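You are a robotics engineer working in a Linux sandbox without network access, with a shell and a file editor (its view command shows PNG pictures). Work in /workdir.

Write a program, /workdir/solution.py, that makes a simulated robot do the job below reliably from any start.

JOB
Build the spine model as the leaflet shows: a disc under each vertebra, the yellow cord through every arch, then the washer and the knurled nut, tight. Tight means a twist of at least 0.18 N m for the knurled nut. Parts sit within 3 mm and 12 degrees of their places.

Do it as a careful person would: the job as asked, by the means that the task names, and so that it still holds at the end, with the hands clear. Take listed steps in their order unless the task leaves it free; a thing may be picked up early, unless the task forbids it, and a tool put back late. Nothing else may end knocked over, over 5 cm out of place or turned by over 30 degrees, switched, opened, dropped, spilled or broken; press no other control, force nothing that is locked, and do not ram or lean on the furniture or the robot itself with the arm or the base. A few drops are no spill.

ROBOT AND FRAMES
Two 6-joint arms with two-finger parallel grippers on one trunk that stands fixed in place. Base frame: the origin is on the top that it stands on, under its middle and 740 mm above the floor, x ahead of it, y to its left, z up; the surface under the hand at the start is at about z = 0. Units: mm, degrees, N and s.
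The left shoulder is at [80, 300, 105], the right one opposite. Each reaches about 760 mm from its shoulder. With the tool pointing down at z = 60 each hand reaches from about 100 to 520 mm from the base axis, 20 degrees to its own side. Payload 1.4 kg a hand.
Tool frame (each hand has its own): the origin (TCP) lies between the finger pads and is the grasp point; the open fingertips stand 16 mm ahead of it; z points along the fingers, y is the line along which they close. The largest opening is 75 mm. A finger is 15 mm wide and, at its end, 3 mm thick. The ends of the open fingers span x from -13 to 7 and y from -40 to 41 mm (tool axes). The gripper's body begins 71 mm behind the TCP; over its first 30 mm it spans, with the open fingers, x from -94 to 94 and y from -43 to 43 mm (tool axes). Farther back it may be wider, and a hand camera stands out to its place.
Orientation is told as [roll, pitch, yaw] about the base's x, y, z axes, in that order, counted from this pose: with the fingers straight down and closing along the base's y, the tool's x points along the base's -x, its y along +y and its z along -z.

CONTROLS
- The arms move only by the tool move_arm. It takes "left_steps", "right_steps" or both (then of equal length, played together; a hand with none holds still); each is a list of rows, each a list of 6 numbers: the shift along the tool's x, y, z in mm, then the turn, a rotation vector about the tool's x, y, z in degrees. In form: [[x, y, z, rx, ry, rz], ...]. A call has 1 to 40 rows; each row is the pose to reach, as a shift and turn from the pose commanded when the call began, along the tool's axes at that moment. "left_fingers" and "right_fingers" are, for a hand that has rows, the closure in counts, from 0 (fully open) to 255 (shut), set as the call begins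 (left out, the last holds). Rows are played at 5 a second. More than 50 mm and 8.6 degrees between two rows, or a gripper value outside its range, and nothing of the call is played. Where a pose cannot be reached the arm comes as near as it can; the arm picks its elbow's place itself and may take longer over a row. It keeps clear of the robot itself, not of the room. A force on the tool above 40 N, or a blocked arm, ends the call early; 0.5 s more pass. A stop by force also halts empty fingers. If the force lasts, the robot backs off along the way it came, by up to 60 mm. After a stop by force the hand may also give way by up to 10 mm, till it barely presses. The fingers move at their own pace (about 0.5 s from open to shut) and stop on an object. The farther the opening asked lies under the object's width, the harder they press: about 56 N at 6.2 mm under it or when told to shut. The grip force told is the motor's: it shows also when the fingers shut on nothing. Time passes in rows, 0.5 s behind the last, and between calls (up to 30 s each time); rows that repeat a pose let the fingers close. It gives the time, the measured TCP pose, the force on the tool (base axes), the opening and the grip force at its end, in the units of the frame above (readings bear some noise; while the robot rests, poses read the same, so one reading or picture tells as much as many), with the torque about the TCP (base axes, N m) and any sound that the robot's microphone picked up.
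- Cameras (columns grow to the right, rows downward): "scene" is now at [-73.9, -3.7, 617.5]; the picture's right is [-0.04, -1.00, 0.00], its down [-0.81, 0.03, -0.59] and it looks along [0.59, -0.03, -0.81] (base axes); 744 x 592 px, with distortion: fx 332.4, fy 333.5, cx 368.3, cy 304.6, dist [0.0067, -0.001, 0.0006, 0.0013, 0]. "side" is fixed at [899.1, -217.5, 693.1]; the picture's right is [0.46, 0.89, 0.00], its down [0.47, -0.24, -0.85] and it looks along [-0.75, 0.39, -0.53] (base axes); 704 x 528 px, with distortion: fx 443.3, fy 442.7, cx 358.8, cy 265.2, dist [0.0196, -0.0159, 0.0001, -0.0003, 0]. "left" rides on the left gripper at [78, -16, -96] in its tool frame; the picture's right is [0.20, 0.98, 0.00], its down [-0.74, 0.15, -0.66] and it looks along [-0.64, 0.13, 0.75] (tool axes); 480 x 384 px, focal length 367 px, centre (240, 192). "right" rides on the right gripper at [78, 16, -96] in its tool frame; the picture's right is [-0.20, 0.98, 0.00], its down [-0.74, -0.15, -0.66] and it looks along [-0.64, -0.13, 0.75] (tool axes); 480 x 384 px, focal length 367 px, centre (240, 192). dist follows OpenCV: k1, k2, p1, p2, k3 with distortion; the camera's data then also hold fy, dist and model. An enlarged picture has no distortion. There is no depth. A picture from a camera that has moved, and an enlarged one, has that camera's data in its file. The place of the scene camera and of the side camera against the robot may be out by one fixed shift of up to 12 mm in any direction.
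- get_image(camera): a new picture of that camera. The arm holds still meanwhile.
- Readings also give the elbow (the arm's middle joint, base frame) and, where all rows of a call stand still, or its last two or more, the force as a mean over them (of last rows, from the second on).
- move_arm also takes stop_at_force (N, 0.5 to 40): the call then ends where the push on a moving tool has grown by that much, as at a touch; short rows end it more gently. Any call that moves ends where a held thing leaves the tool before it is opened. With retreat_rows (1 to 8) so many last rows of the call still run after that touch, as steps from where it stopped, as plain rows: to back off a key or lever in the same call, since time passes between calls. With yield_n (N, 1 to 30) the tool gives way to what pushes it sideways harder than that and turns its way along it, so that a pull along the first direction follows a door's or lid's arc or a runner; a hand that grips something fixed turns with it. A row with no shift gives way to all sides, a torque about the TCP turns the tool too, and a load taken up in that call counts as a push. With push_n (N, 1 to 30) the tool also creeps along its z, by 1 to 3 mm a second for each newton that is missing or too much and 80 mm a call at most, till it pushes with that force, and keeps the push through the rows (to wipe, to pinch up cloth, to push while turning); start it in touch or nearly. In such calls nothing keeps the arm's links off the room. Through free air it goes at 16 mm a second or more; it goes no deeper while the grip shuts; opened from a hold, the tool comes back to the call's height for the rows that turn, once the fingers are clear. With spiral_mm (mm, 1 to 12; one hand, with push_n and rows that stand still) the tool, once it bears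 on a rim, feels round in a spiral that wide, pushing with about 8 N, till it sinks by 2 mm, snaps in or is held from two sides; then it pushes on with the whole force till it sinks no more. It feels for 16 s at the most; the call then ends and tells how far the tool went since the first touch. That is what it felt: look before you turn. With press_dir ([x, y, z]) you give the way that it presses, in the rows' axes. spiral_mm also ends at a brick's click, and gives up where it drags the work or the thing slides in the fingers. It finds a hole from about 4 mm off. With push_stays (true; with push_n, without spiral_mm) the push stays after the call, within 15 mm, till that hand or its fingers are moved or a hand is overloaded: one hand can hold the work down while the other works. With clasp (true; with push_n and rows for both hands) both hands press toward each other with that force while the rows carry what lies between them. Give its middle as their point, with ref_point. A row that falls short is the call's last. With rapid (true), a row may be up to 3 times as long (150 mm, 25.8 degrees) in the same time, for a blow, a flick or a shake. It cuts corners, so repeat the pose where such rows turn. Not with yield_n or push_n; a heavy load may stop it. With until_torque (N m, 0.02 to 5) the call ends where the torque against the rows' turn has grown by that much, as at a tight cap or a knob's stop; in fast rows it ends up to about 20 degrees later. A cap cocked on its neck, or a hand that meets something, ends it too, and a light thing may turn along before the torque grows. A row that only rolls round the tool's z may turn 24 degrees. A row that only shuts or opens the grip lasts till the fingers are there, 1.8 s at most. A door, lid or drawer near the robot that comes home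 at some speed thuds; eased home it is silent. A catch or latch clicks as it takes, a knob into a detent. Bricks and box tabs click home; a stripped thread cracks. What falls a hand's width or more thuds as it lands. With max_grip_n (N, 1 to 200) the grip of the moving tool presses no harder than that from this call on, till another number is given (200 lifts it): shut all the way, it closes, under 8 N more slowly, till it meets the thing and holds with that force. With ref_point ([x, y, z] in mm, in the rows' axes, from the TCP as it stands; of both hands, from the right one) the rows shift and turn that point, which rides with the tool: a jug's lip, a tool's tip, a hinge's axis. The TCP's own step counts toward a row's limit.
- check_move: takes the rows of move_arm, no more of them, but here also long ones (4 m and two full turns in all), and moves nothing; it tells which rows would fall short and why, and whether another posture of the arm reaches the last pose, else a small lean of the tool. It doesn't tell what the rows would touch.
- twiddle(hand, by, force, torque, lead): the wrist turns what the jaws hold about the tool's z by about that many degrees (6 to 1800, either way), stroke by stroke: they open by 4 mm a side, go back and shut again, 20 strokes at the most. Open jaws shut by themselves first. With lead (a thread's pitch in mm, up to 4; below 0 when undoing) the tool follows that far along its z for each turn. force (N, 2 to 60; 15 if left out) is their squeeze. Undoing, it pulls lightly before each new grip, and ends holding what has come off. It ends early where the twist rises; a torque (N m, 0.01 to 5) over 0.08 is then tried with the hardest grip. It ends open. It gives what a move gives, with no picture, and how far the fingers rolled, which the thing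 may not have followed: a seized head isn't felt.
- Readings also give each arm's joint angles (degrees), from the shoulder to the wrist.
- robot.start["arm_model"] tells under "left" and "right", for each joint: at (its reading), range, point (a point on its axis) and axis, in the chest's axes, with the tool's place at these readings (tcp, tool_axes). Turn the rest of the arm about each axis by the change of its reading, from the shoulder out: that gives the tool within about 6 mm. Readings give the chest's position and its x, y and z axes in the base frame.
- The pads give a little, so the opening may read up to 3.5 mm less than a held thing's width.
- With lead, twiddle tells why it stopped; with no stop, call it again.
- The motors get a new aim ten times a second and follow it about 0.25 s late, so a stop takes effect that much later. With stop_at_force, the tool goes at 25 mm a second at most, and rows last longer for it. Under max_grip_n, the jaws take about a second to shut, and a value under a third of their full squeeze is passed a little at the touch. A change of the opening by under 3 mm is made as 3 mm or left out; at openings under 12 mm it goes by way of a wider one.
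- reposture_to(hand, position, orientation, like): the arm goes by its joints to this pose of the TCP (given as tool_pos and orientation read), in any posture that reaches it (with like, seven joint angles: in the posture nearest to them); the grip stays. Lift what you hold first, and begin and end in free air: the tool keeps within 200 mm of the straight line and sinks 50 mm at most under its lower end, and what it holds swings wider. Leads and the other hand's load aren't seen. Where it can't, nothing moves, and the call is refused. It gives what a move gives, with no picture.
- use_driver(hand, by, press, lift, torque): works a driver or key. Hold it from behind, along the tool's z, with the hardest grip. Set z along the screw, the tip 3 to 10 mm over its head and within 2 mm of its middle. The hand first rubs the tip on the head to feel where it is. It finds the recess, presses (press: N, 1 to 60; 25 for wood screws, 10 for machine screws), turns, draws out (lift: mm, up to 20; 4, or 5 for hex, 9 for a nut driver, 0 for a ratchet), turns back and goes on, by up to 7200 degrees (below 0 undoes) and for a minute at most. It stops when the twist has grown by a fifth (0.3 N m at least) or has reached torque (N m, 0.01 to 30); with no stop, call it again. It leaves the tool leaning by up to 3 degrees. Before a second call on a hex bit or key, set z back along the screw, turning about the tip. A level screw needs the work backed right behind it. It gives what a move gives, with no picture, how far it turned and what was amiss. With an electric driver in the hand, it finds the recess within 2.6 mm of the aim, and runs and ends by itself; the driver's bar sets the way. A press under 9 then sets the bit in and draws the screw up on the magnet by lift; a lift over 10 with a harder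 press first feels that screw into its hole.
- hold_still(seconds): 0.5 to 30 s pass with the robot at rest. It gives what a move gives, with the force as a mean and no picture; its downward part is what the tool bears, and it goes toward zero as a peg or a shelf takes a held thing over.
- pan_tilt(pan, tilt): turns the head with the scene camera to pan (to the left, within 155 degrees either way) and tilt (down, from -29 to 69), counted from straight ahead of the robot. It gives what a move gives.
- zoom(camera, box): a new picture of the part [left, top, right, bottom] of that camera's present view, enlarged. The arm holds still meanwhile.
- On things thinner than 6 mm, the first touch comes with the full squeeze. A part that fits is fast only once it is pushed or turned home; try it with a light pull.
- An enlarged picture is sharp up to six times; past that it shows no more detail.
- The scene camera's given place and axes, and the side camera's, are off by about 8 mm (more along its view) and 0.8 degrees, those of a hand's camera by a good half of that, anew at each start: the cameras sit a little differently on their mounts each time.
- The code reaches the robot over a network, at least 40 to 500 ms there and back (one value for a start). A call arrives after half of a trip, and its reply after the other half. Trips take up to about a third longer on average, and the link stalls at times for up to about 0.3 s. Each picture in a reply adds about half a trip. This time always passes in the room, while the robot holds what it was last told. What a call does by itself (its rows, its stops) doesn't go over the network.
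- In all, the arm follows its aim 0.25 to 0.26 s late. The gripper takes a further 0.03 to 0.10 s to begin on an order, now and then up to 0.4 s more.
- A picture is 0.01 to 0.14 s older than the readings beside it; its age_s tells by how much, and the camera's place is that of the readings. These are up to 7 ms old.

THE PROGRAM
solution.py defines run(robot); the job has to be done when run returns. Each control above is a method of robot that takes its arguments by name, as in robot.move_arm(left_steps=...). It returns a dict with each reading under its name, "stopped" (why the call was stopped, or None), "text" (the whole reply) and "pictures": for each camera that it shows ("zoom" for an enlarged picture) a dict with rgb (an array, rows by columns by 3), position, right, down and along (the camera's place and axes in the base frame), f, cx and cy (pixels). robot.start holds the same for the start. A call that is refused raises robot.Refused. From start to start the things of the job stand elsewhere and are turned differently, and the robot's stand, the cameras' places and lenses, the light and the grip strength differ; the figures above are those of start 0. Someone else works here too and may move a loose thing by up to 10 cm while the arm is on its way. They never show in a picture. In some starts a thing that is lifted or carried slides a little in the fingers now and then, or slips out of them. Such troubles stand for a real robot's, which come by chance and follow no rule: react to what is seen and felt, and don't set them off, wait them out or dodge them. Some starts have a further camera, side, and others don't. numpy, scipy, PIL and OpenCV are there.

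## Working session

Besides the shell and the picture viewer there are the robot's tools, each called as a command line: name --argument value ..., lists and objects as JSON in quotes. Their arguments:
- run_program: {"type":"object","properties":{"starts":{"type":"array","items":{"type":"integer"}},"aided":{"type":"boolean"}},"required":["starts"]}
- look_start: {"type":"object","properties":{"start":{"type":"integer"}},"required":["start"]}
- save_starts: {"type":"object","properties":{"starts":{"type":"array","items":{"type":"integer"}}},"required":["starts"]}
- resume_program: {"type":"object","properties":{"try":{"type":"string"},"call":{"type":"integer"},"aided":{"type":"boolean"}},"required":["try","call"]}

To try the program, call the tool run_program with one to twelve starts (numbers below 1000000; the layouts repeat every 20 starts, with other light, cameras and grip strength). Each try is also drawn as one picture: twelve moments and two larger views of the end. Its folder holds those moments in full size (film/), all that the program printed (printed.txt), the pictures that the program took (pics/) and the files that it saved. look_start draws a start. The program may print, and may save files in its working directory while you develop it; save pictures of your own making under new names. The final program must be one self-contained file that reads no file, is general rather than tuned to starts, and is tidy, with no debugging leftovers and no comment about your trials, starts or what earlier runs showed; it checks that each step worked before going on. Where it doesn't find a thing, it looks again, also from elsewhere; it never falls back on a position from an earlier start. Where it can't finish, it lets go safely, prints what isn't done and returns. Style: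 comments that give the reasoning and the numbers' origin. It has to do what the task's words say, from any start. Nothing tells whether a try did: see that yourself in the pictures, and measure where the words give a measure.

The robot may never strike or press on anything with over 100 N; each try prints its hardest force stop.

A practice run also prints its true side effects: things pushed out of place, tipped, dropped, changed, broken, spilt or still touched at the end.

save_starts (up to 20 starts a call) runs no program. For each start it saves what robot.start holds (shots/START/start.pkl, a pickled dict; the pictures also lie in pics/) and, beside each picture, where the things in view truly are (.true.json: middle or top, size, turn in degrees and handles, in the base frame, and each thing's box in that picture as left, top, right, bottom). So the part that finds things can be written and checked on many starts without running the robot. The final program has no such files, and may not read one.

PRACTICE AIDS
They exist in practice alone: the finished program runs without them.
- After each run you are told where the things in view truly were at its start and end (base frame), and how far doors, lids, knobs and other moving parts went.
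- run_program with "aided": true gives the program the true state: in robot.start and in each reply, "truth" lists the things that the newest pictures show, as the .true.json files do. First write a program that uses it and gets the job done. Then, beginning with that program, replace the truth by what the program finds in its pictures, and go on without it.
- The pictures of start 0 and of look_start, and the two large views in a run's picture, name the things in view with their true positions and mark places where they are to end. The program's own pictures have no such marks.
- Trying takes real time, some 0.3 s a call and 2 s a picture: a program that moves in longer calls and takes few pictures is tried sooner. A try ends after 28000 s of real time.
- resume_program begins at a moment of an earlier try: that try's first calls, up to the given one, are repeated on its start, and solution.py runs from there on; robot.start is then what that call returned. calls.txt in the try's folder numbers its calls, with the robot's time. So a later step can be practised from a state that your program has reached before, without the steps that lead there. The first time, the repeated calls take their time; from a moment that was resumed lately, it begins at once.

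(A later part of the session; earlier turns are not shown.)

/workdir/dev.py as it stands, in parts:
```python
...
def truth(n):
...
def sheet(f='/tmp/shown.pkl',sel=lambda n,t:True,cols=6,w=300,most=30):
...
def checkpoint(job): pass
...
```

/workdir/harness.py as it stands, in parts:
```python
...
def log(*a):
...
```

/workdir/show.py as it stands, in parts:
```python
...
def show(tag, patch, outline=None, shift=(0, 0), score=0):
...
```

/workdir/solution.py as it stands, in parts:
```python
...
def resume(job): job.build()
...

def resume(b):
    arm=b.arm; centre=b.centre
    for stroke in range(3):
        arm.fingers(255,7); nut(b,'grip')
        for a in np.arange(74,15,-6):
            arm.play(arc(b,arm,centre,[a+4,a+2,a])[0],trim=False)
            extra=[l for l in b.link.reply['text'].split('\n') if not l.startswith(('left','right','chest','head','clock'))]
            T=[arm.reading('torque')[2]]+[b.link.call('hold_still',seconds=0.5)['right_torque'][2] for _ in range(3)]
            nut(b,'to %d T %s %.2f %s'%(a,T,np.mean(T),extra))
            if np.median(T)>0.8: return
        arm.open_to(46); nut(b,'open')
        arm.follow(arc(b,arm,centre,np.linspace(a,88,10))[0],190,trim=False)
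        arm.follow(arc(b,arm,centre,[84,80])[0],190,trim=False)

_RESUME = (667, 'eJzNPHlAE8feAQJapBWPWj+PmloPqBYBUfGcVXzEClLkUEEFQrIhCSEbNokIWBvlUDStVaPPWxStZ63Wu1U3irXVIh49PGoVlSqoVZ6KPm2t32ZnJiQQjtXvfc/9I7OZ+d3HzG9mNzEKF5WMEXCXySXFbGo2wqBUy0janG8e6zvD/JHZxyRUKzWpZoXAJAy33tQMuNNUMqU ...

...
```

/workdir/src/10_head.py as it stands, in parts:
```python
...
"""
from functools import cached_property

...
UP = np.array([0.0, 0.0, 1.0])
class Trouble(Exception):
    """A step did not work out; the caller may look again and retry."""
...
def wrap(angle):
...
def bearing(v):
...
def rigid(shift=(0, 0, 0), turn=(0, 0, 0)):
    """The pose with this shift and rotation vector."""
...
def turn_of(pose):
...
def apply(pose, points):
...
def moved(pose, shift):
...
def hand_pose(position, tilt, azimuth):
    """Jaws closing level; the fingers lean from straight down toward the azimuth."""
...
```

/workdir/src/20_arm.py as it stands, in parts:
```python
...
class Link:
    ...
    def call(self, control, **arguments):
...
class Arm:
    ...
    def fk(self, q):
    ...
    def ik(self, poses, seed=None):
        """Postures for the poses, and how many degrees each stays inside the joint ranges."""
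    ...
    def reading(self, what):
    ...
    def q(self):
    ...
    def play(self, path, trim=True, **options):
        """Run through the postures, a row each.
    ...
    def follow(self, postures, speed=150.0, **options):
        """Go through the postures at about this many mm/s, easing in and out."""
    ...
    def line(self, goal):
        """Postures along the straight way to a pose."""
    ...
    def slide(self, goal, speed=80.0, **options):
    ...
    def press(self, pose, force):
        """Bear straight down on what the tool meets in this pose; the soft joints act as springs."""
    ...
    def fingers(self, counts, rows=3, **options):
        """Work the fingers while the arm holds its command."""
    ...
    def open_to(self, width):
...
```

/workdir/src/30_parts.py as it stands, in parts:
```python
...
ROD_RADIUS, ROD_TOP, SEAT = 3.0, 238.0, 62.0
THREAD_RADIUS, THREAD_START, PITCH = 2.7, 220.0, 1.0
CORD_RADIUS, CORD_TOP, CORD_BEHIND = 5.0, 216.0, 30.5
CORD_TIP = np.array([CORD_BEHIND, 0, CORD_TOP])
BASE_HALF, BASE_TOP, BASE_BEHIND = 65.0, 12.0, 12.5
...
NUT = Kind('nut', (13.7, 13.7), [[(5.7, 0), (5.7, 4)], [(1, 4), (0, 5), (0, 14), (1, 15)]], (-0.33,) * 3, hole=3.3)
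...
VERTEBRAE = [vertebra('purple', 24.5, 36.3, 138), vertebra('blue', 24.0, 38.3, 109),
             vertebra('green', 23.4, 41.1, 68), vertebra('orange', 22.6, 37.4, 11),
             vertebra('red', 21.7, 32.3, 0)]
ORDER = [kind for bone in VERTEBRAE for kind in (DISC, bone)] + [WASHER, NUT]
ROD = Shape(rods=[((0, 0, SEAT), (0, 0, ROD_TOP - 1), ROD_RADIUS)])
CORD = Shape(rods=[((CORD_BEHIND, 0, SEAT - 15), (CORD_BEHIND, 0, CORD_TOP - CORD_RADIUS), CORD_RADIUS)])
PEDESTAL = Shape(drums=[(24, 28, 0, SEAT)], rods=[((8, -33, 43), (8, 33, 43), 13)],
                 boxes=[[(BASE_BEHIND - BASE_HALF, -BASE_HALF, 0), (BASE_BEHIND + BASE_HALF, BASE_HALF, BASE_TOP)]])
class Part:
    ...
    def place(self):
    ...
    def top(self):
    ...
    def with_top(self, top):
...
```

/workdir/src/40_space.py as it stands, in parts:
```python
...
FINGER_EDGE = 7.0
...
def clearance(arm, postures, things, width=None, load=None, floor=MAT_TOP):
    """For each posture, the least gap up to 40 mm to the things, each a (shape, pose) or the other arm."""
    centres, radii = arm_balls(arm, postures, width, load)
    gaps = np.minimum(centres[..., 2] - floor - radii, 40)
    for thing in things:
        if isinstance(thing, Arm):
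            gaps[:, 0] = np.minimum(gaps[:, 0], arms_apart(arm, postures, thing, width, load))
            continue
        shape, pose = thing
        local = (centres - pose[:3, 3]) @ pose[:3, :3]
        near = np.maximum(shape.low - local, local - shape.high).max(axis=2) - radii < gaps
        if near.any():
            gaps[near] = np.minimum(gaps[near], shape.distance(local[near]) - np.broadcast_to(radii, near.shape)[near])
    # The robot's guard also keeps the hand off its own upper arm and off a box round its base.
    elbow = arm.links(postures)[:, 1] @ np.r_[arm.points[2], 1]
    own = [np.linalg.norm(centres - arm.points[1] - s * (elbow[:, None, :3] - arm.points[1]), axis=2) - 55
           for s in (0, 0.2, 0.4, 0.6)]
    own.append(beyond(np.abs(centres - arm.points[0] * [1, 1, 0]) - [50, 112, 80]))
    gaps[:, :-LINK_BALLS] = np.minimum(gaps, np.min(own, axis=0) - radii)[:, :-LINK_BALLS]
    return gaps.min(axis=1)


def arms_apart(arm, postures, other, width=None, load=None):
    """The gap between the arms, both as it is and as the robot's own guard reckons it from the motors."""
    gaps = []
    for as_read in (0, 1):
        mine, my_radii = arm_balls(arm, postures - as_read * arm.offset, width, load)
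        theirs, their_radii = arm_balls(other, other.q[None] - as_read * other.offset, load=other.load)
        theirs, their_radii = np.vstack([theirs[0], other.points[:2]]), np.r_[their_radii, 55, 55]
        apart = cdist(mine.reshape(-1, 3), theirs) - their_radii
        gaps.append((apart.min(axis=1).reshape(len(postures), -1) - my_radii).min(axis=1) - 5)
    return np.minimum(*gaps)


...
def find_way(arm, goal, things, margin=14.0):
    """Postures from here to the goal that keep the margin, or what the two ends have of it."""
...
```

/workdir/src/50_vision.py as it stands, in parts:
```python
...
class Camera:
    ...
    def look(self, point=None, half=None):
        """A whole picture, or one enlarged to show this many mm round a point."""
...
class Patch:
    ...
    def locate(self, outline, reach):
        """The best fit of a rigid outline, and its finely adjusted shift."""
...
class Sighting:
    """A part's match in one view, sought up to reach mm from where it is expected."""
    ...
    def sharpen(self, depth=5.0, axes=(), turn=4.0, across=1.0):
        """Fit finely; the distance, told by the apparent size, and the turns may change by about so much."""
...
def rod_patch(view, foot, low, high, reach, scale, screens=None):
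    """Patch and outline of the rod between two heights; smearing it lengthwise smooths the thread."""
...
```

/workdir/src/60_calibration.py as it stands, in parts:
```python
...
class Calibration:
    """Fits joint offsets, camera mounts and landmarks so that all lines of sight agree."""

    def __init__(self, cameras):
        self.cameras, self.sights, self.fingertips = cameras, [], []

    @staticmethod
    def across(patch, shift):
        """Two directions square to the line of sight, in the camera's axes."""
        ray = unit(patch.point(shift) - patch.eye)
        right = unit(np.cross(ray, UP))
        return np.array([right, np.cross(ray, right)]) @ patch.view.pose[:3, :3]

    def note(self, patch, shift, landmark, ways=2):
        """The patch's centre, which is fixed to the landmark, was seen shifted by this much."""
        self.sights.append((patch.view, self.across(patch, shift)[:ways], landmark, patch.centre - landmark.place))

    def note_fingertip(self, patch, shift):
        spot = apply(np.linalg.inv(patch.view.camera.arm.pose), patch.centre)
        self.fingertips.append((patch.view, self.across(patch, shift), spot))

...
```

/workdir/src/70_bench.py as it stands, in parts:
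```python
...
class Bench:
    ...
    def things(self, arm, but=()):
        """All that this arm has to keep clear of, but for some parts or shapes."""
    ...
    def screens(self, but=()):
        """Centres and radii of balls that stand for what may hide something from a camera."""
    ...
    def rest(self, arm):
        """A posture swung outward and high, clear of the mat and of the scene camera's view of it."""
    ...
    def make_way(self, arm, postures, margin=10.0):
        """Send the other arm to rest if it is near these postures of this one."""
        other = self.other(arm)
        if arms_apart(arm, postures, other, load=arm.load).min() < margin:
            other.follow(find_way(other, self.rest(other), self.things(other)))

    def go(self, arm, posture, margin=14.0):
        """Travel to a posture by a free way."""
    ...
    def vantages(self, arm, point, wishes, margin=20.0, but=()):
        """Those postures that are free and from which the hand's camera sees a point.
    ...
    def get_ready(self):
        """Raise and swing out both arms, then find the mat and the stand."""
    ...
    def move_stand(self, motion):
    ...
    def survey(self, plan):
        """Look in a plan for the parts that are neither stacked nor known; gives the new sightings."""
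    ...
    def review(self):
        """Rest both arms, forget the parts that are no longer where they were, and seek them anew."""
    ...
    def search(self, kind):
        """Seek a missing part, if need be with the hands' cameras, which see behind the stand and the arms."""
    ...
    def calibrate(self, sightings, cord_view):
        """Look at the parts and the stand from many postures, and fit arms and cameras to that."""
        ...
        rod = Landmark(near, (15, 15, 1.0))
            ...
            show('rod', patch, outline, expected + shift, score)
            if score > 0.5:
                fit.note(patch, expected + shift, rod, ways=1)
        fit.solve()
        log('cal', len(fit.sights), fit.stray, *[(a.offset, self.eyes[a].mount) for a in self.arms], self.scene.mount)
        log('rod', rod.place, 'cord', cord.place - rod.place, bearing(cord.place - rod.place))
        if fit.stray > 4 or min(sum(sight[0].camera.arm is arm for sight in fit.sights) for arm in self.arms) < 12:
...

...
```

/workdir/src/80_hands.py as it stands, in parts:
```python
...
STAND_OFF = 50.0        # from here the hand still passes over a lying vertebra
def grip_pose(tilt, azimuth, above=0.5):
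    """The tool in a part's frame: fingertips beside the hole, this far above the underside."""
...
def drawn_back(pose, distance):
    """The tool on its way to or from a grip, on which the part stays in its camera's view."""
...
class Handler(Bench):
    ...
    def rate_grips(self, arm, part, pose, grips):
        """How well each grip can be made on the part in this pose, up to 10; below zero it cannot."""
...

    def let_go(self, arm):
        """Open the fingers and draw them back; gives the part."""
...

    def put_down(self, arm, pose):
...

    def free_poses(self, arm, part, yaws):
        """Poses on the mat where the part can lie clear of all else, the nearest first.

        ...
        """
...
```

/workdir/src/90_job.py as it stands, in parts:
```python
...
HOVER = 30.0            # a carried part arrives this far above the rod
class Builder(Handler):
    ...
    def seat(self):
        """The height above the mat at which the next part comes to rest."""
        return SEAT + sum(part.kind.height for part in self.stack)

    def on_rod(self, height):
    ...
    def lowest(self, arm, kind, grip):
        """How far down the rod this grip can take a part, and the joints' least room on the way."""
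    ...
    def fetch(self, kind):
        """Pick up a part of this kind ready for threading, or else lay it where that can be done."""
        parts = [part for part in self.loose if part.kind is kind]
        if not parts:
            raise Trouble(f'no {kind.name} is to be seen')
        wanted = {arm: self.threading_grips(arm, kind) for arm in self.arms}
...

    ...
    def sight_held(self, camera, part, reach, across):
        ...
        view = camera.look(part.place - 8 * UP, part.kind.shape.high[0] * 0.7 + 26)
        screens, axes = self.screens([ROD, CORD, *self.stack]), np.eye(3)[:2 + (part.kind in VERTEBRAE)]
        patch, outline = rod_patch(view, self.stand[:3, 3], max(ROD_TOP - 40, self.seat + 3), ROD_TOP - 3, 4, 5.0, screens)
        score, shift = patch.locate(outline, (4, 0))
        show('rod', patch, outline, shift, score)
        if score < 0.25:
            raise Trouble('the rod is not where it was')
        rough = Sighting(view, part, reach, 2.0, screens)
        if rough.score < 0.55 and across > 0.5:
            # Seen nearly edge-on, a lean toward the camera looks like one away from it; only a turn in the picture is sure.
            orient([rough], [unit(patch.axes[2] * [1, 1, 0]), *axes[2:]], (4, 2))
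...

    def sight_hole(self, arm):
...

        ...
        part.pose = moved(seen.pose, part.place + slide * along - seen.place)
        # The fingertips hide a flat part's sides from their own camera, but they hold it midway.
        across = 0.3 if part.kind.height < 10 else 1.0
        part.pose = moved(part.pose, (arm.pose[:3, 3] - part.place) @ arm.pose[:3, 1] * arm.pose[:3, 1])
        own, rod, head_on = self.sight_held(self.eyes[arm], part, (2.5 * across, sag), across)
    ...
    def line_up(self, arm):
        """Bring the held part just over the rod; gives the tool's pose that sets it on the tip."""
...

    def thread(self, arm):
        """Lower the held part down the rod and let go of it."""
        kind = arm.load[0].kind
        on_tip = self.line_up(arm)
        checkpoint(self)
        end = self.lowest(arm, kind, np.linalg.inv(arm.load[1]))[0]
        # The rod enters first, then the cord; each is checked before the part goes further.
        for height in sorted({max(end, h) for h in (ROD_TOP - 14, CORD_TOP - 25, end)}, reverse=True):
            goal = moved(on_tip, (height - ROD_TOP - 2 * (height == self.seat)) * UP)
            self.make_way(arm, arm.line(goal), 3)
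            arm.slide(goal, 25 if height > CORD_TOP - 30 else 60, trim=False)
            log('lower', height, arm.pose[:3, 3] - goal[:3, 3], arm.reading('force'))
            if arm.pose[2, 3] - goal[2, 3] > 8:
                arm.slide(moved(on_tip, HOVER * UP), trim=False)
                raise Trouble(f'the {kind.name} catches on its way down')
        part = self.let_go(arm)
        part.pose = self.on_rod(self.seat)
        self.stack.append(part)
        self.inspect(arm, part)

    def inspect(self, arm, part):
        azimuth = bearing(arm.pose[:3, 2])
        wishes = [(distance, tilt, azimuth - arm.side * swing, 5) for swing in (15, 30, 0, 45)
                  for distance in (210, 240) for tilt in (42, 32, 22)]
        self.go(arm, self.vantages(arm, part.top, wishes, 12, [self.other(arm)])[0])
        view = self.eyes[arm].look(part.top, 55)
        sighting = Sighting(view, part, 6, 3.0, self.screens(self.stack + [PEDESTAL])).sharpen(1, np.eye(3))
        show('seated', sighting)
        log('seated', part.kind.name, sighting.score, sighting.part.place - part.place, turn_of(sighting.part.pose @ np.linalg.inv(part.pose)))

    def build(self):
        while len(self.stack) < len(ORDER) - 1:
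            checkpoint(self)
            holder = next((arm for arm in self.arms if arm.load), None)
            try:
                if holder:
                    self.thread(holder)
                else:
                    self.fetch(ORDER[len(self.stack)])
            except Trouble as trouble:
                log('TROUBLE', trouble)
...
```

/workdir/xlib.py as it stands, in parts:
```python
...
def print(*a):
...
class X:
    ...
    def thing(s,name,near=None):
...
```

```bash
cd /workdir && for r in 021 022 024 026 028 029 030; do echo "#### $r"; python3 - <<E
s=open('runs/${r}_start3/solution.py').read()
i=s.rfind('def resume(b)'); j=s.find('_RESUME =')
print(s[i:j][:2600])
E
done
```

```text
#### 021
def resume(b):
    arm=b.arm; other=b.other(arm)
    eye=b.eyes[other]; tip=b.on_rod(ROD_TOP-8)[:3,3]
    g=b.on_tip
    for dz in (-8,-10,-12,-14):
        arm.slide(moved(g,dz*UP),20,trim=False); nut(b,'down %d'%dz)
        if arm.pose[2,3]-g[2,3]-dz>2: break
    eye.look(tip,25); b.eyes[arm].look(tip,25)
    checkpoint(b)
    arm.open_to(42); nut(b,'open')
    eye.look(tip,25); b.eyes[arm].look(tip,25)
    b.link.call('hold_still',seconds=3); nut(b,'wait')
    checkpoint(b)


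#### 022
def resume(b):
    arm=b.arm; other=b.other(arm); b.cam=arm.name
    centre=(arm.pose@arm.load[1])[:3,3]; log(centre, b.stand[:3,3])
    arm.load=None
    b.go(other,b.rest(other))
    arm.open_to(50)
    centre=np.r_[b.stand[:2,3],237]
    az=np.arange(180,-180,-4.)
    q,room=arc(b,arm,centre,az); az=az[room>5]; log(az[0],az[-1])
    now=bearing(arm.pose[:3,2])
    arm.follow(arc(b,arm,centre,np.linspace(now,az[-1],10))[0])
    rays=[]
    for a0,a in zip(np.linspace(az[-1],az[0],5)[[0,0,1,2,3]],np.linspace(az[-1],az[0],5)):
        arm.follow(arc(b,arm,centre,np.linspace(a0,a,5))[0])
        part=Part(NUT,rigid(centre))
        view=b.eyes[arm].look(part.top,25)
        s=Sighting(view,part,6,3.0,b.screens([ROD,CORD,*b.stack])).sharpen(5); show('nut',s)
        log('az',a,s.score,s.part.place-centre,s.shift)
    checkpoint(b)
    b.centre,b.az=centre,az
    for k in range(8):
        arm.fingers(255,6,max_grip_n=20); nut(b,'grip')
        arm.follow(arc(b,arm,centre,az)[0],190,trim=False); heard(b); nut(b,'turn %d'%k)
        arm.open_to(46)
        arm.follow(arc(b,arm,centre,az[::-1])[0],190)
    checkpoint(b)


#### 024
def resume(b):
    arm=b.arm; centre,az=b.centre,b.az
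    tip=b.on_rod(ROD_TOP-12)[:3,3]
    b.eyes[arm].look(tip,25)
    for a in (45,35,25,15,5,0):
        arm.follow(arc(b,arm,centre,[a])[0],100,trim=False); nut(b,'to %d'%a); log(arm.q-arm.aim)
        if bearing(arm.pose[:3,2])-a>4: break
    b.eyes[arm].look(tip,25)
    checkpoint(b)


#### 026
def resume(b):
    arm=b.arm; centre=b.centre; centre[2]=233.5
    tip=b.on_rod(ROD_TOP-12)[:3,3]
    arm.open_to(46)
    arm.slide(moved(arm.pose,10*UP))
    arm.slide(moved(arm.fk(arc(b,arm,centre,[90])[0][0]),10*UP))
    arm.slide(arm.fk(arc(b,arm,centre,[90])[0][0]))
    arm.slide(arm.fk(arc(b,arm,centre,[80])[0][0]))
    b.eyes[arm].look(tip,35)
    checkpoint(b)
    for a in range(77,60,-3):
        arm.play(np.repeat(arc(b,arm,centre,[a])[0],3,axis=0),trim=False); log('free',a,arm.reading('force'),arm.reading('torque'),arm.command-arm.read)
    arm.slide(arm.fk(arc(b,arm,centre,[90])[0][0]),trim=False)
    arm.slide(arm.fk(arc(b,arm,centre,[80])[0][0]),trim=False)
    arm.fingers(255,7,max_grip_n=200); nut(b,'grip'); log(arm.reading('grasp_force'))
    b.eyes[arm].look(tip,35)
    checkpoint(b)
    for a in range(77,40,-3):
        arm.play(np.repeat(arc(b,arm,centre,[a])[0],3,axis=0),trim=False); nut(b,'to %d'%a); log(arm.command-arm.read,[l for l in b.link.reply['text'].split('\n') if 'sound' in l or 'heard' in l])
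    b.eyes[arm].look(tip,35)
    checkpoint(b)


#### 028
def resume(b):
    arm=b.arm; centre=b.centre
    def mean(n=4):
        R=[b.link.call('hold_still',seconds=0.5) for _ in range(n)]
        T=np.array([r['right_torque'] for r in R]); F=np.array([r['right_force'] for r in R])
        log('   Tz',T[:,2],'mean',T.mean(0),'F',F.mean(0),[r['right_grasp_force'] for r in R], arm.command-arm.read)
    mean(); log(b.link.reply['text'])
    arm.fingers(255,7); nut(b,'grip'); mean()
    for a in np.arange(78,49,-2):
        arm.play(arc(b,arm,centre,[a])[0],trim=False); mean(); nut(b,'to %d'%a)


#### 029
def resume(b):
    arm=b.other(b.arm)
    spot=apply(b.stand@rigid((BASE_BEHIND,0,BASE_TOP),90*UP),[50,22,0])
    az=bearing(spot-arm.points[0])
    goal=rigid(spot)@grip_pose(50,az+12,0)
    log(az,clearance(arm,arm.ik(goal)[0][None],b.things(arm,[PEDESTAL]),0))
    arm.open_to(14)
    b.go(arm,arm.ik(drawn_back(goal,50))[0])
    arm.slide(drawn_back(goal,20)); arm.slide(moved(goal,6*UP))
    b.eyes[arm].look()
    b.goal,b.spot=goal,spot
    checkpoint(b)
    def rep(tag):
        w=wrench(b,arm); tau=-jac(arm,arm.read,arm.fk(arm.read)[:3,3])@w
        log(tag,'w',w,'tau',tau,'dq',arm.command-arm.read,'at',arm.pose[:3,3]-goal[:3,3])
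    rep('free')
    arm.slide(moved(goal,-2*UP),20,trim=False); rep('touch')
    q=arm.ik(goal,arm.q)[0]; K=np.array([80,80,80,20,10,10.])
    for F in (3,6,9,12):
        arm.follow([q+np.degrees(jac(arm,q,spot)[:,2]*-F/K)],40,trim=False); rep('F %d'%F)
    b.eyes[arm].look()
    checkpoint(b)


#### 030
def resume(b):
    arm=b.arm; centre=b.centre; K=np.array([80,80,80,10,10,10.])
    def own(): return -np.linalg.solve(jac(arm,arm.q,centre+9*UP),K*np.radians(arm.command-arm.read))
    A=np.arange(76,15,-4); ref={}
    for a in A:
        arm.play(arc(b,arm,centre,[a+2,a])[0],trim=False); ref[a]=(np.r_[arm.reading('force'),arm.reading('torque')],own()); log('ref',a,*ref[a])
    arm.follow(arc(b,arm,centre,np.linspace(a,88,10))[0],190,trim=False)
    arm.follow(arc(b,arm,centre,[84,80])[0],190,trim=False)
    b.ref=ref
    checkpoint(b)
    arm.fingers(255,7); nut(b,'grip')
    for a in A:
        arm.play(arc(b,arm,centre,[a+2,a])[0],trim=False); o=own()-ref[a][1]; log('  own',o); nut(b,'to %d'%a)
        if o[5]>0.7: break
    checkpoint(b)
```

```bash
cd /workdir && ./o 022_start3 | head -16; ./o 023_start3 | head -40; ./o 025_start3 | head -30; python3 -c "
from dev import *
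sheet('runs/022_start3/shown.pkl',cols=5)"
```

```text
[465 0s] [279.69   4.69 242.44] [279.05   4.31  10.  ]
[467 792s] 108.00 0.00
[470 796s] az 0.00 0.63 [ 5.45 -1.32  1.67] [ 0.4  -2.02]
[472 798s] az 27.00 0.53 [4.96 1.06 1.68] [ 0.61 -2.13]
[474 801s] az 54.00 0.38 [-6.97  2.92  0.39] [-7.18 -0.11]
[476 803s] az 81.00 0.63 [0.81 1.87 2.18] [ 0.21 -2.33]
[478 806s] az 108.00 0.52 [-0.55  5.11  1.08] [ 0.28 -1.54]
[478 806s] checkpoint
[480 809s] grip ('stand', [293.0, 7.0, 129.0], -83.0, 0, [10.0, 248.0]) ('d nut', [281.0, 6.0, 244.0], -73.0, 0, [237.0, 252.0]) F [-0.7, 0.1, 0.3] [-0.05, -0.03, 0.0] w 27.20 az 107.9 [281.69  -2.77 256.92]
[481 814s] reply ["right joints allow a turn about the tool's z of: [50.0, -190.0]"]
[482 814s] turn 0 ('stand', [293.0, 7.0, 129.0], -83.0, 0, [10.0, 248.0]) ('d nut', [281.0, 6.0, 244.0], 180.0, 0, [236.0, 251.0]) F [0.5, -4.0, -2.8] [0.17, 0.01, 0.05] w 27.20 az -0.2 [271.27   4.47 257.11]
[486 823s] grip ('stand', [293.0, 7.0, 129.0], -83.0, 0, [10.0, 248.0]) ('d nut', [281.0, 6.0, 244.0], 180.0, 0, [236.0, 251.0]) F [-0.8, 0.5, -0.2] [-0.03, 0.12, 0.02] w 25.70 az 108.3 [281.18  -2.6  256.93]
[487 827s] reply ["right joints allow a turn about the tool's z of: [50.0, -190.0]"]
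[488 827s] turn 1 ('stand', [293.0, 7.0, 129.0], -83.0, 0, [10.0, 248.0]) ('d nut', [281.0, 6.0, 244.0], 70.0, 0, [236.0, 251.0]) F [-0.4, -3.3, -1.7] [-0.04, -0.05, 0.05] w 25.70 az -0.1 [271.81   4.3  256.91]
[492 836s] grip ('stand', [293.0, 7.0, 129.0], -83.0, 0, [10.0, 248.0]) ('d nut', [281.0, 6.0, 244.0], 70.0, 0, [236.0, 251.0]) F [-2.1, -0.2, -0.1] [0.06, -0.07, -0.01] w 26.90 az 108.0 [281.83  -2.64 256.99]
[493 841s] reply ["right joints allow a turn about the tool's z of: [50.0, -190.0]"]
[526 0s] checkpoint
[529 925s] turn 8 ('stand', [293.0, 7.0, 129.0], -83.0, 0, [10.0, 248.0]) ('d nut', [281.0, 6.0, 242.0], 40.0, 0, [234.0, 249.0]) F [-0.4, -4.6, -0.3] [0.08, 0.11, 0.04] w 26.90 az 0.4 [271.31   4.28 258.02]
[531 931s] checkpoint
[534 940s] turn 9 ('stand', [293.0, 7.0, 129.0], -83.0, 0, [10.0, 248.0]) ('d nut', [281.0, 6.0, 241.0], -68.0, 0, [234.0, 249.0]) F [0.5, -4.2, -1.4] [0.08, -0.18, 0.09] w 25.00 az 0.0 [272.28   4.23 257.05]
[536 946s] checkpoint
[539 955s] turn 10 ('stand', [293.0, 7.0, 129.0], -83.0, 0, [10.0, 248.0]) ('d nut', [281.0, 6.0, 241.0], -175.0, 0, [233.0, 248.0]) F [0.4, -2.1, -2.1] [-0.05, 0.0, 0.01] w 26.80 az 0.2 [272.06   4.17 255.8 ]
[541 961s] checkpoint
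[544 970s] turn 11 ('stand', [293.0, 7.0, 129.0], -83.0, 0, [10.0, 248.0]) ('d nut', [281.0, 6.0, 241.0], 75.0, 0, [233.0, 248.0]) F [-0.1, -3.8, -1.2] [0.01, -0.03, 0.01] w 26.10 az 0.1 [272.17   3.2  256.7 ]
[546 976s] checkpoint
[549 985s] the right arm stopped: stopped in row 10 (right hand): the torque grew by the amount asked; the commanded pose is now the measured one
[550 985s] stop 12 ('stand', [293.0, 7.0, 129.0], -83.0, 0, [10.0, 248.0]) ('d nut', [281.0, 6.0, 240.0], 28.0, 0, [233.0, 248.0]) F [0.4, -1.4, 1.9] [0.07, 0.2, 0.01] w 25.20 az 53.3 [275.93  -1.55 256.1 ]
[550 985s] checkpoint
[550 985s] cpu 0.46
[566 1003s] checkpoint
[569 1012s] turn 13 ('stand', [293.0, 7.0, 129.0], -83.0, 0, [10.0, 248.0]) ('d nut', [281.0, 6.0, 240.0], -130.0, 0, [233.0, 248.0]) F [-1.3, -3.1, -2.0] [0.03, 0.01, 0.04] w 27.20 az -0.1 [271.14   4.43 255.75]
[571 1018s] checkpoint
[574 1026s] turn 14 ('stand', [293.0, 7.0, 129.0], -83.0, 0, [10.0, 248.0]) ('d nut', [281.0, 6.0, 240.0], 120.0, 0, [232.0, 247.0]) F [-0.8, -3.8, -1.9] [-0.02, 0.0, 0.07] w 26.40 az -0.0 [271.36   4.42 255.32]
[576 1032s] checkpoint
[579 1039s] turn 15 ('stand', [293.0, 7.0, 129.0], -83.0, 0, [10.0, 248.0]) ('d nut', [281.0, 6.0, 239.0], 22.0, 0, [232.0, 247.0]) F [-0.6, -4.1, -1.4] [-0.07, 0.02, 0.11] w 25.50 az 0.3 [271.55   4.07 254.97]
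[581 1045s] checkpoint
[584 1054s] turn 16 ('stand', [293.0, 7.0, 129.0], -83.0, 0, [10.0, 248.0]) ('d nut', [281.0, 6.0, 239.0], -84.0, 0, [232.0, 247.0]) F [0.1, -4.0, -2.7] [0.07, 0.0, 0.08] w 27.30 az 0.1 [271.81   4.35 254.5 ]
[586 1060s] checkpoint
[589 1067s] turn 17 ('stand', [293.0, 7.0, 129.0], -83.0, 0, [10.0, 248.0]) ('d nut', [281.0, 6.0, 239.0], 167.0, 0, [231.0, 246.0]) F [0.2, -1.6, 0.7] [0.0, 0.04, 0.06] w 26.80 az 0.3 [271.18   4.31 254.8 ]
[591 1073s] checkpoint
[594 1082s] turn 18 ('stand', [293.0, 7.0, 129.0], -83.0, 0, [10.0, 248.0]) ('d nut', [281.0, 6.0, 239.0], 67.0, 0, [231.0, 246.0]) F [0.3, -3.0, -3.7] [0.03, -0.03, 0.02] w 25.50 az -0.2 [271.16   4.42 253.13]
[596 1088s] checkpoint
[599 1096s] turn 19 ('stand', [293.0, 7.0, 129.0], -83.0, 0, [10.0, 248.0]) ('d nut', [281.0, 6.0, 238.0], -36.0, 0, [231.0, 246.0]) F [-0.4, 0.2, 0.1] [-0.05, -0.04, -0.06] w 26.80 az 0.2 [270.56   3.99 254.78]
[601 1102s] checkpoint
[604 1112s] turn 20 ('stand', [293.0, 7.0, 129.0], -83.0, 0, [10.0, 248.0]) ('d nut', [281.0, 6.0, 238.0], -84.0, 0, [231.0, 246.0]) F [-1.3, -0.8, -0.2] [0.05, 0.03, 0.04] w 26.00 az 0.9 [265.15   3.04 253.08]
[606 1118s] checkpoint
[609 1126s] the right arm stopped: stopped in row 10 (right hand): the torque grew by the amount asked; the commanded pose is now the measured one
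[610 1126s] stop 21 ('stand', [293.0, 7.0, 129.0], -83.0, 0, [10.0, 248.0]) ('d nut', [281.0, 6.0, 238.0], -101.0, 0, [231.0, 246.0]) F [-0.8, -0.5, 0.2] [-0.05, -0.01, 0.04] w 25.70 az 55.3 [278.2    1.55 253.96]
[611 1126s] checkpoint
[611 1126s] cpu 0.81
5 shown
```

View /tmp/a.png

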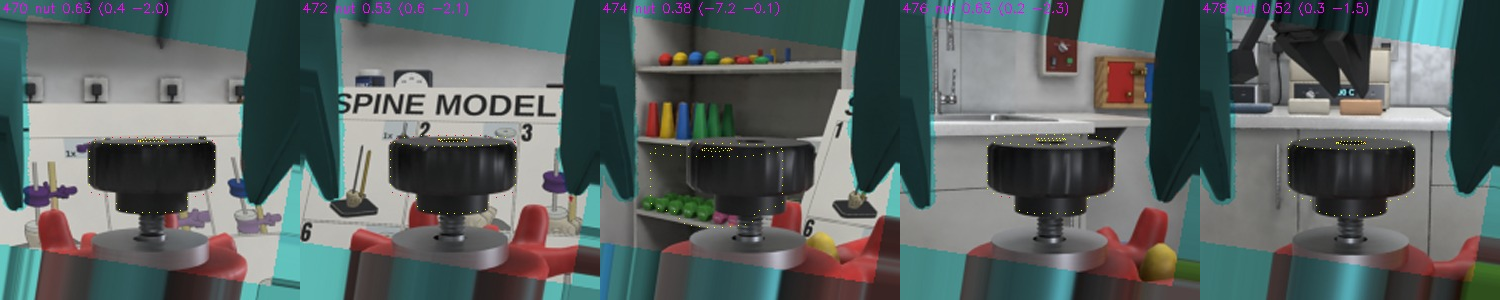

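```bash
cd /workdir && cp -r src /tmp/src_ctx4 && python3 - <<'E'
import re
def sub(f,a,b,n=1):
    s=open(f).read(); assert s.count(a)>=1,(f,a); open(f,'w').write(s.replace(a,b) if n==0 else s.replace(a,b,n))
sub('src/30_parts.py',"THREAD_RADIUS, THREAD_START, PITCH = 2.7, 220.0, 1.0\n","THREAD_RADIUS, THREAD_START, PITCH = 2.7, 220.0, 1.0\nNUT_RESTS = ROD_TOP - 11        # the nut slides this far down before its thread takes\n")
sub('src/40_space.py','''def arms_apart(arm, postures, other, width=None, load=None):
    """The gap between the arms, both as it is and as the robot's own guard reckons it from the motors."""
    gaps = []
''','''def arms_apart(arm, postures, other, at, width=None, load=None):
    """The gap to the other arm at a posture, both as it is and as the robot's guard reckons it from the motors."""
    gaps = []
''')
sub('src/40_space.py',"other.q[None] - as_read","at[None] - as_read")
sub('src/40_space.py',"arms_apart(arm, postures, thing, width, load)","arms_apart(arm, postures, thing, thing.q, width, load)")
sub('src/70_bench.py',"arms_apart(arm, postures, other, load=arm.load)","arms_apart(arm, postures, other, other.q, load=arm.load)")
sub('src/80_hands.py','''    def let_go(self, arm):''','''    @staticmethod
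    def holds(arm):
        """Whether the load is still between the fingers."""
        arm.fingers(255, 5)
        return arm.width > min(arm.load[0].kind.half_axes)

    def let_go(self, arm):''')
sub('src/80_hands.py','''    def free_poses(self''','''    def set_aside(self, arm):
        """Lay the held part on a free place of the mat."""
        part, grip = arm.load[0], np.linalg.inv(arm.load[1])
        for pose in self.free_poses(arm, part, [swing - bearing(grip[:3, 2]) for swing in (0, 25, -25)]):
            # It may have slid up in the fingers, and then drops the last few mm.
            if self.rate_grips(arm, part, moved(pose, 8 * UP), [grip])[0] > 5:
                return self.put_down(arm, pose)
        raise Trouble(f'there is no room to lay the {part.kind.name} down')

    def free_poses(self''')
f='src/90_job.py'
sub(f,'''        return SEAT + sum(part.kind.height for part in self.stack)
''','''        return NUT_RESTS if len(self.stack) == len(ORDER) - 1 else SEAT + sum(part.kind.height for part in self.stack)
''')
sub(f,'''        parts = [part for part in self.loose if part.kind is kind]
        if not parts:
''','''        if not any(part.kind is kind for part in self.loose):
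            self.search(kind)
        parts = [part for part in self.loose if part.kind is kind]
        if not parts:
''')
sub(f,'''        screens, axes = self.screens([ROD, CORD, *self.stack]), np.eye(3)[:2 + (part.kind in VERTEBRAE)]
        patch, outline = rod_patch(view, self.stand[:3, 3], max(ROD_TOP - 40, self.seat + 3), ROD_TOP - 3, 4, 5.0, screens)
        score, shift = patch.locate(outline, (4, 0))
''','''        screens = self.screens([ROD, CORD, *self.stack])
        # The black nut's lean cannot be told against the black fingers, and its bore forgives 7 degrees.
        axes = np.eye(3)[:0 if part.kind is NUT else 2 + (part.kind in VERTEBRAE)]
        bare = np.clip(self.seat + 3, ROD_TOP - 40, ROD_TOP - 14)
        patch, outline = rod_patch(view, self.stand[:3, 3], bare, ROD_TOP - 3, 5, 5.0, screens)
        score, shift = patch.locate(outline, (5, 0))
''')
sub(f,'''        rough = Sighting(view, part, reach, 2.0, screens)
        if rough.score < 0.55 and across > 0.5:
''','''        if score > 0.5:
            self.move_stand(rigid(shift[0] / 3 * patch.axes[0]))
        rough = Sighting(view, part, reach, 2.0, screens)
        if rough.score < 0.55 and across > 0.5 and len(axes):
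''')
sub(f,'''        # The fingertips hide a flat part's sides from their own camera, but they hold it midway.
        across = 0.3 if part.kind.height < 10 else 1.0
''','''        # The fingertips hide a small part's sides from their own camera, but they hold it midway.
        across = 1.0 if part.kind in VERTEBRAE else 0.3
''')
s=open(f).read()
s=s[:s.index('    def thread(self')]+'''    def thread(self, arm):
        """Lower the held part down the rod and let go of it."""
        kind = arm.load[0].kind
        on_tip = self.line_up(arm)
        checkpoint(self)
        end = min(self.lowest(arm, kind, np.linalg.inv(arm.load[1]))[0], max(self.seat, ROD_TOP - 60))
        try:
            # The rod enters first, then the cord; each is checked before the part goes further.
            for height in sorted({max(end, h) for h in (ROD_TOP - 14, CORD_TOP - 25, end)}, reverse=True):
                goal = moved(on_tip, (height - ROD_TOP - 2 * (height == self.seat)) * UP)
                self.make_way(arm, arm.line(goal), 3)
                arm.slide(goal, 25 if height > CORD_TOP - 30 else 60, trim=False)
                log('lower', height, arm.pose[:3, 3] - goal[:3, 3], arm.reading('force'))
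                if arm.pose[2, 3] - goal[2, 3] > 8:
                    raise Trouble(f'the {kind.name} catches on its way down')
        except Trouble:
            arm.slide(moved(on_tip, HOVER * UP), trim=False)
            raise
        self.settle(arm)

    def settle(self, arm):
        """Let go of a part over the rod; it counts as stacked once it is seen on its seat."""
        part = self.let_go(arm)
        part.pose = self.on_rod(self.seat)
        self.stack.append(part)
        if not self.seen_seated(arm, part):
            self.stack.pop()
            self.review()
            if sum(other.kind is part.kind for other in self.loose + self.stack) == ORDER.count(part.kind):
                raise Trouble(f'the {part.kind.name} has fallen beside the rod')
            # It lies nowhere else, so it is on the rod; the next part's height will tell the rest.
            log('UNSURE', part.kind.name)
            part.pose = self.on_rod(self.seat)
            self.stack.append(part)

    def sight_stacked(self, view, part, reach):
        return Sighting(view, part, reach, 3.0, self.screens([ROD, PEDESTAL, *self.stack])).sharpen(1, [UP])

    def seen_seated(self, arm, part):
        """Whether the part shows at its seat's height, from one of up to three sides."""
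        azimuth = bearing(arm.pose[:3, 2])
        for swings in ((15, 5), (35, 45), (-10, -25)):
            wishes = [(distance, tilt, azimuth - arm.side * swing, 5) for swing in swings
                      for distance in (210, 240, 180) for tilt in (42, 32, 22, 52)]
            for posture in self.vantages(arm, part.top, wishes, 12, [self.other(arm)])[:1]:
                self.go(arm, posture)
                sighting = self.sight_stacked(self.eyes[arm].look(part.top, 55), part, 7)
                show('seated', sighting)
                log('seated', part.kind.name, sighting.score, sighting.part.place - part.place, turn_of(sighting.part.pose @ np.linalg.inv(part.pose)))
                # The arm sags a little up here, so heights read about 2 mm too high.
                if sighting.score > 0.4 and abs(sighting.part.place[2] - part.place[2] - 2) < 4.5:
                    return True
        return False

    def add(self, kind):
        """Get a part of this kind from wherever it lies onto the stack."""
        for _ in range(4):
            for arm in self.arms:
                if arm.load:
                    return self.thread(arm)
            self.fetch(kind)
        raise Trouble(f'the {kind.name} does not come to lie within reach')
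'''
open(f,'w').write(s)
open('src/92_nut.py','w').write('''

# ----------------------------------------------------------------- the nut

# The arms cannot stand a hand upright over the rod, so a leaning hand swings round it;
# this lean leaves the joints the longest swing.
TURNING_TILT = 71.0
TURNING_WIDTH = 46.0
TIGHT = 0.18
STEADYING = 12.0        # so much on its base keeps the stand from turning up to twice TIGHT


class Finisher(Builder):
    """Runs the nut down and tightens it."""

    def at_nut(self, arm, azimuths):
        """Postures, and their room, with the fingers' lower edges on the nut's knurled rim."""
        rim = self.stack[-1].place + 6 * UP
        return arm.ik(np.array([hand_pose(rim, TURNING_TILT, azimuth) @ rigid((-FINGER_EDGE, 0, -6))
                                for azimuth in azimuths]))

    def swing(self, arm, but=()):
        """The azimuths of the longest free stroke, clockwise."""
        azimuths = bearing(self.stand[:3, 3] - arm.points[0]) + np.arange(80, -81, -4)
        postures, room = self.at_nut(arm, azimuths)
        gaps = clearance(arm, postures, self.things(arm, [ROD, CORD, *self.stack[-3:], *but]), TURNING_WIDTH)
        runs, count = ndimage.label((room > 6) & (gaps > 6))
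        return max((azimuths[runs == run + 1] for run in range(count)), key=len, default=azimuths[:0])

    def steadying_pose(self, arm):
        """Where this hand can bear on the base and be least in the way of the other's strokes."""
        other = self.other(arm)
        base = self.stand @ rigid((BASE_BEHIND, 0, BASE_TOP))
        spots = [apply(base @ rigid(turn=yaw * UP), [BASE_HALF - 16, across, 0])
                 for yaw in (0, 90, 180, 270) for across in (-35, -12, 12, 35)]
        poses = np.array([rigid(spot) @ grip_pose(tilt, bearing(spot - arm.points[0]) + swing, 0)
                          for spot in spots for tilt in (48, 38) for swing in (-45, -30, -15, 0, 15, 30, 45)])
        postures, room = arm.ik(poses)
        gaps = clearance(arm, postures, self.things(arm, [PEDESTAL, other]), 14)
        # Lifted by 12 mm, the fingertips' own gap to the base no longer hides that to the pedestal.
        gaps = np.minimum(gaps, clearance(arm, postures, [(PEDESTAL, moved(self.stand, -12 * UP))], 14))
        usable = (np.minimum(room, arm.ik(np.array([drawn_back(pose, STAND_OFF) for pose in poses]))[1]) > 7) & (gaps > 7)
        if not usable.any():
            raise Trouble('no hand can steady the stand')
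        strokes = self.at_nut(other, self.swing(other, [arm])[::2])[0]
        free = [np.clip(arms_apart(other, strokes, arm, posture), 0, 12).sum() for posture in postures[usable]]
        return poses[usable][np.argmax(free + gaps[usable])]

    def steady(self, arm):
        """Hold the stand down; by its own weight alone it would turn along with the nut."""
        goal = self.steadying_pose(arm)
        arm.open_to(14)
        self.go(arm, arm.ik(drawn_back(goal, STAND_OFF))[0])
        arm.slide(moved(goal, 28 * UP))
        arm.slide(moved(goal, 11 * UP))
        before = self.felt(arm, 'force')
        arm.slide(moved(goal, -4 * UP), 20, trim=False)
        arm.press(moved(goal, (arm.pose[2, 3] - goal[2, 3]) * UP), STEADYING)
        log('steady', arm.name, goal[:3, 3], goal[:3, 2], arm.pose[:3, 3] - goal[:3, 3], before, arm.reading('force'))
        if self.felt(arm, 'force') - before < STEADYING / 3:
            raise Trouble('the hand does not bear on the base')

    def felt(self, arm, what):
        """The upright part of the force or torque; under a hard grip single readings chatter."""
        return np.mean([self.link.call('hold_still', seconds=0.5)[f'{arm.name}_{what}'][2] for _ in range(4)])

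    def sight_nut(self, arm):
        """Note where this hand's camera sees the nut; gives its gap to the washer, if both show."""
        washer, nut = self.stack[-2:]
        view = self.eyes[arm].look(nut.place, 30)
        seen = self.sight_stacked(view, nut, (4, 6))
        show('nut', seen)
        if seen.score < 0.45:
            return None
        shift, nut.pose = seen.part.place - nut.place, seen.part.pose
        under = self.sight_stacked(view, washer.with_top(nut.place - 3 * UP), (1, 5))
        show('washer', under)
        log('nut', seen.score, shift, 'washer', under.score, nut.place[2] - under.part.top[2])
        return nut.place[2] - under.part.top[2] if under.score > 0.35 else None

    def spin(self, arm, azimuths):
        """A quick stroke with a light grip, which slips on a seated nut; tells whether it ran freely."""
        arm.fingers(255, 6, max_grip_n=12)
        try:
            arm.follow(self.at_nut(arm, azimuths)[0], 190, trim=False, until_torque=0.25)
        except Trouble:
            return False
        return True

    def tighten(self, arm, azimuths, wanted):
        """A stroke with the hardest grip, in small steps until the twist is as wanted; gives the most felt."""
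        # Coming clockwise with open fingers shows what the joints' friction adds to the reading.
        arm.follow(self.at_nut(arm, azimuths[:3])[0], trim=False)
        friction = self.felt(arm, 'torque')
        arm.fingers(255, 7, max_grip_n=200)
        twists = [0.0]
        # The twist grows by about 0.03 N m a step.
        for azimuth in np.arange(azimuths[2] - 6, azimuths[-1], -6):
            arm.play(self.at_nut(arm, azimuth + np.array([4, 2, 0]))[0], trim=False)
            twists.append(self.felt(arm, 'torque') - friction)
            if np.mean(twists[-2:]) > wanted:
                break
        log('tighten', friction, np.array(twists), arm.width, arm.reading('grasp_force'))
        return np.convolve(twists, [0.5, 0.5]).max()

    def turn_nut(self, arm):
        azimuths = self.swing(arm)
        log('swing', arm.name, azimuths[:1], azimuths[-1:])
        if len(azimuths) < 10:
            raise Trouble('there is no room to turn the nut')
        middle = arm.fk(self.at_nut(arm, [azimuths.mean()])[0][0])
        arm.open_to(TURNING_WIDTH)
        arm.follow(find_way(arm, arm.ik(drawn_back(middle, 40))[0], self.things(arm)))
        arm.slide(middle)

        def swing_to(azimuth):
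            now = azimuth + wrap(bearing(arm.pose[:3, 2]) - azimuth)
            arm.follow(self.at_nut(arm, np.linspace(now, azimuth, 25))[0], 190)

        gaps = []
        for azimuth in (azimuths.mean(), azimuths[-1], azimuths[0]):
            swing_to(azimuth)
            gaps.append(self.sight_nut(arm))
        gaps = [gap for gap in gaps if gap is not None]
        to_go = 360 / PITCH * (np.median(gaps) if gaps else self.stack[-1].place[2] - self.stack[-2].top[2])
        # The twist is aimed half as high again as asked; a weaker grip that slips first settles for less.
        wanted, free = 1.5 * TIGHT, True
        for _ in range(int((to_go + 900) / np.ptp(azimuths)) + 5):
            swing_to(azimuths[0])
            if free and to_go > 0:
                twist, free = 0, self.spin(arm, azimuths)
            else:
                twist = self.tighten(arm, azimuths, wanted)
                free = twist < TIGHT * 2 / 3
            turn, width = wrap(azimuths[0] - bearing(arm.pose[:3, 2])), arm.width
            log('stroke', to_go, turn, width, free, twist)
            arm.open_to(TURNING_WIDTH)
            if abs(width - 2 * NUT.radius + 1.5) > 4:
                raise Trouble('the fingers did not close on the nut')
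            if twist > wanted:
                swing_to(azimuths.mean())
                if (self.sight_nut(arm) or 0) > 2.5:
                    raise Trouble('the nut binds above the washer')
                return
            if twist > TIGHT * 2 / 3:
                wanted = max(wanted - 0.03, 1.15 * TIGHT)
            self.stack[-1].pose = moved(self.stack[-1].pose, -np.clip(to_go, 0, turn) / 360 * PITCH * UP)
            to_go -= turn

    def screw_down(self):
        """One hand steadies the stand while the other turns the nut."""
        arm = max(self.arms, key=lambda arm: len(self.swing(arm, [self.other(arm)])))
        try:
            self.steady(self.other(arm))
            checkpoint(self)
            self.turn_nut(arm)
        finally:
            arm.open_to(TURNING_WIDTH)
            for hand in (arm, self.other(arm)):
                if np.linalg.norm((hand.pose - self.stand)[:2, 3]) < 90:
                    hand.slide(drawn_back(moved(hand.pose, 10 * UP), 30), trim=False)
''')
open('src/95_run.py','w').write('''

# --------------------------------------------------------- the whole job

class Job(Finisher):
    """Takes the steps in order, and after a setback looks at everything anew and tries again."""

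    def persist(self, step, tries):
        holds = []
        for left in reversed(range(tries)):
            checkpoint(self)
            try:
                if holds:
                    self.recover(holds)
                return step()
            except Trouble as trouble:
                log('TROUBLE', trouble)
                if not left:
                    raise
                holds.append([arm for arm in self.arms if arm.load])

    def recover(self, holds):
        """Find out how things stand; holds lists the arms that had a load at each setback so far."""
        for arm in holds[-1]:
            if not self.holds(arm):
                if np.linalg.norm((arm.pose - self.stand)[:2, 3]) < 25:
                    self.settle(arm)
                arm.load = None
        self.review()
        for arm in holds[-1]:
            # A hold that has failed twice is given up for a new one.
            if arm.load and sum(arm in then for then in holds) % 2 == 0:
                self.set_aside(arm)

    def prepare(self):
        self.loose = []
        plan, view = self.get_ready()
        self.calibrate(self.survey(plan), view)

    def build(self):
        for count, kind in enumerate(ORDER):
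            self.persist(lambda: len(self.stack) > count or self.add(kind), 8)
        self.persist(self.screw_down, 4)

    def withdraw(self):
        """Lay down what is still held, and take both hands clear."""
        for arm in self.arms:
            with suppress(Trouble):
                if arm.load:
                    self.set_aside(arm)
            with suppress(Trouble):
                self.go(arm, self.rest(arm))


def run(robot):
    job = Job(robot)
    try:
        job.prepare()
        job.build()
    except Trouble as trouble:
        log('GAVE UP', trouble)
        missing = [kind.name for kind in ORDER[len(job.stack):]]
        print(f'Not done: {trouble}. Still to go on: {", ".join(missing) or "nothing"}; the nut is not tight.')
    if job.stand is not None:
        job.withdraw()
''')
sub('src/10_head.py','from functools import','from contextlib import suppress\nfrom functools import')
E
python3 build.py dev
```

```text
2059 lines
```

```bash
cd /workdir && python3 -c "
from dev import *
for t in truth(10): print({k:v for k,v in t.items() if k!='box'})
"
```

```text
{'name': 'spine stand', 'centre': [330.0, -18.0, 129.0], 'size': [130.0, 130.0, 238.0], 'yaw': -93.0, 'tilt': 0, 'foot_top_z': [10.0, 248.0]}
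{'name': 'spinal disc', 'centre': [291.0, 115.0, 14.0], 'size': [41.0, 41.0, 8.0], 'yaw': -76.0, 'tilt': 0, 'foot_top_z': [10.0, 18.0]}
{'name': 'purple vertebra', 'centre': [427.0, -234.0, 22.0], 'size': [83.0, 91.0, 23.0], 'yaw': -83.0, 'tilt': 0, 'foot_top_z': [10.0, 33.0]}
{'name': 'spinal disc', 'centre': [393.0, 222.0, 14.0], 'size': [41.0, 41.0, 8.0], 'yaw': -131.0, 'tilt': 0, 'foot_top_z': [10.0, 18.0]}
{'name': 'blue vertebra', 'centre': [412.0, 98.0, 22.0], 'size': [87.0, 91.0, 23.0], 'yaw': -103.0, 'tilt': 0, 'foot_top_z': [10.0, 33.0]}
{'name': 'spinal disc', 'centre': [488.0, 207.0, 14.0], 'size': [41.0, 41.0, 8.0], 'yaw': -158.0, 'tilt': 0, 'foot_top_z': [10.0, 18.0]}
{'name': 'green vertebra', 'centre': [272.0, -154.0, 22.0], 'size': [92.0, 91.0, 23.0], 'yaw': -88.0, 'tilt': 0, 'foot_top_z': [10.0, 33.0]}
{'name': 'spinal disc', 'centre': [252.0, -250.0, 14.0], 'size': [41.0, 41.0, 8.0], 'yaw': -161.0, 'tilt': 0, 'foot_top_z': [10.0, 18.0]}
{'name': 'orange vertebra', 'centre': [259.0, 249.0, 24.0], 'size': [85.0, 91.0, 23.0], 'yaw': 173.0, 'tilt': 17, 'foot_top_z': [-1.0, 50.0]}
{'name': 'spinal disc', 'centre': [328.0, -286.0, 14.0], 'size': [41.0, 41.0, 8.0], 'yaw': -70.0, 'tilt': 0, 'foot_top_z': [10.0, 18.0]}
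{'name': 'red vertebra', 'centre': [383.0, -146.0, 22.0], 'size': [75.0, 91.0, 23.0], 'yaw': -99.0, 'tilt': 0, 'foot_top_z': [10.0, 33.0]}
{'name': 'thick washer', 'centre': [554.0, 217.0, 2.0], 'size': [26.0, 26.0, 4.0], 'yaw': 56.0, 'tilt': 0, 'foot_top_z': [0.0, 4.0]}
{'name': 'knurled nut', 'centre': [487.0, -77.0, 18.0], 'size': [28.0, 28.0, 15.0], 'yaw': -70.0, 'tilt': 0, 'foot_top_z': [10.0, 25.0]}
{'name': 'muscle stimulator', 'centre': [302.0, -382.0, 59.0], 'size': [240.0, 110.0, 97.0], 'yaw': -3.0, 'tilt': 0, 'foot_top_z': [10.0, 107.0]}
{'name': 'suction unit', 'centre': [562.0, -397.0, 59.0], 'size': [240.0, 110.0, 97.0], 'yaw': -3.0, 'tilt': 0, 'foot_top_z': [10.0, 107.0]}
{'name': 'green lead', 'centre': [427.0, -477.0, 13.0], 'corners': [[220.0, -465.0, 17.0], [634.0, -489.0, 17.0], [634.0, -489.0, 17.0], [220.0, -465.0, 17.0]], 'top_z': 17.0}
```

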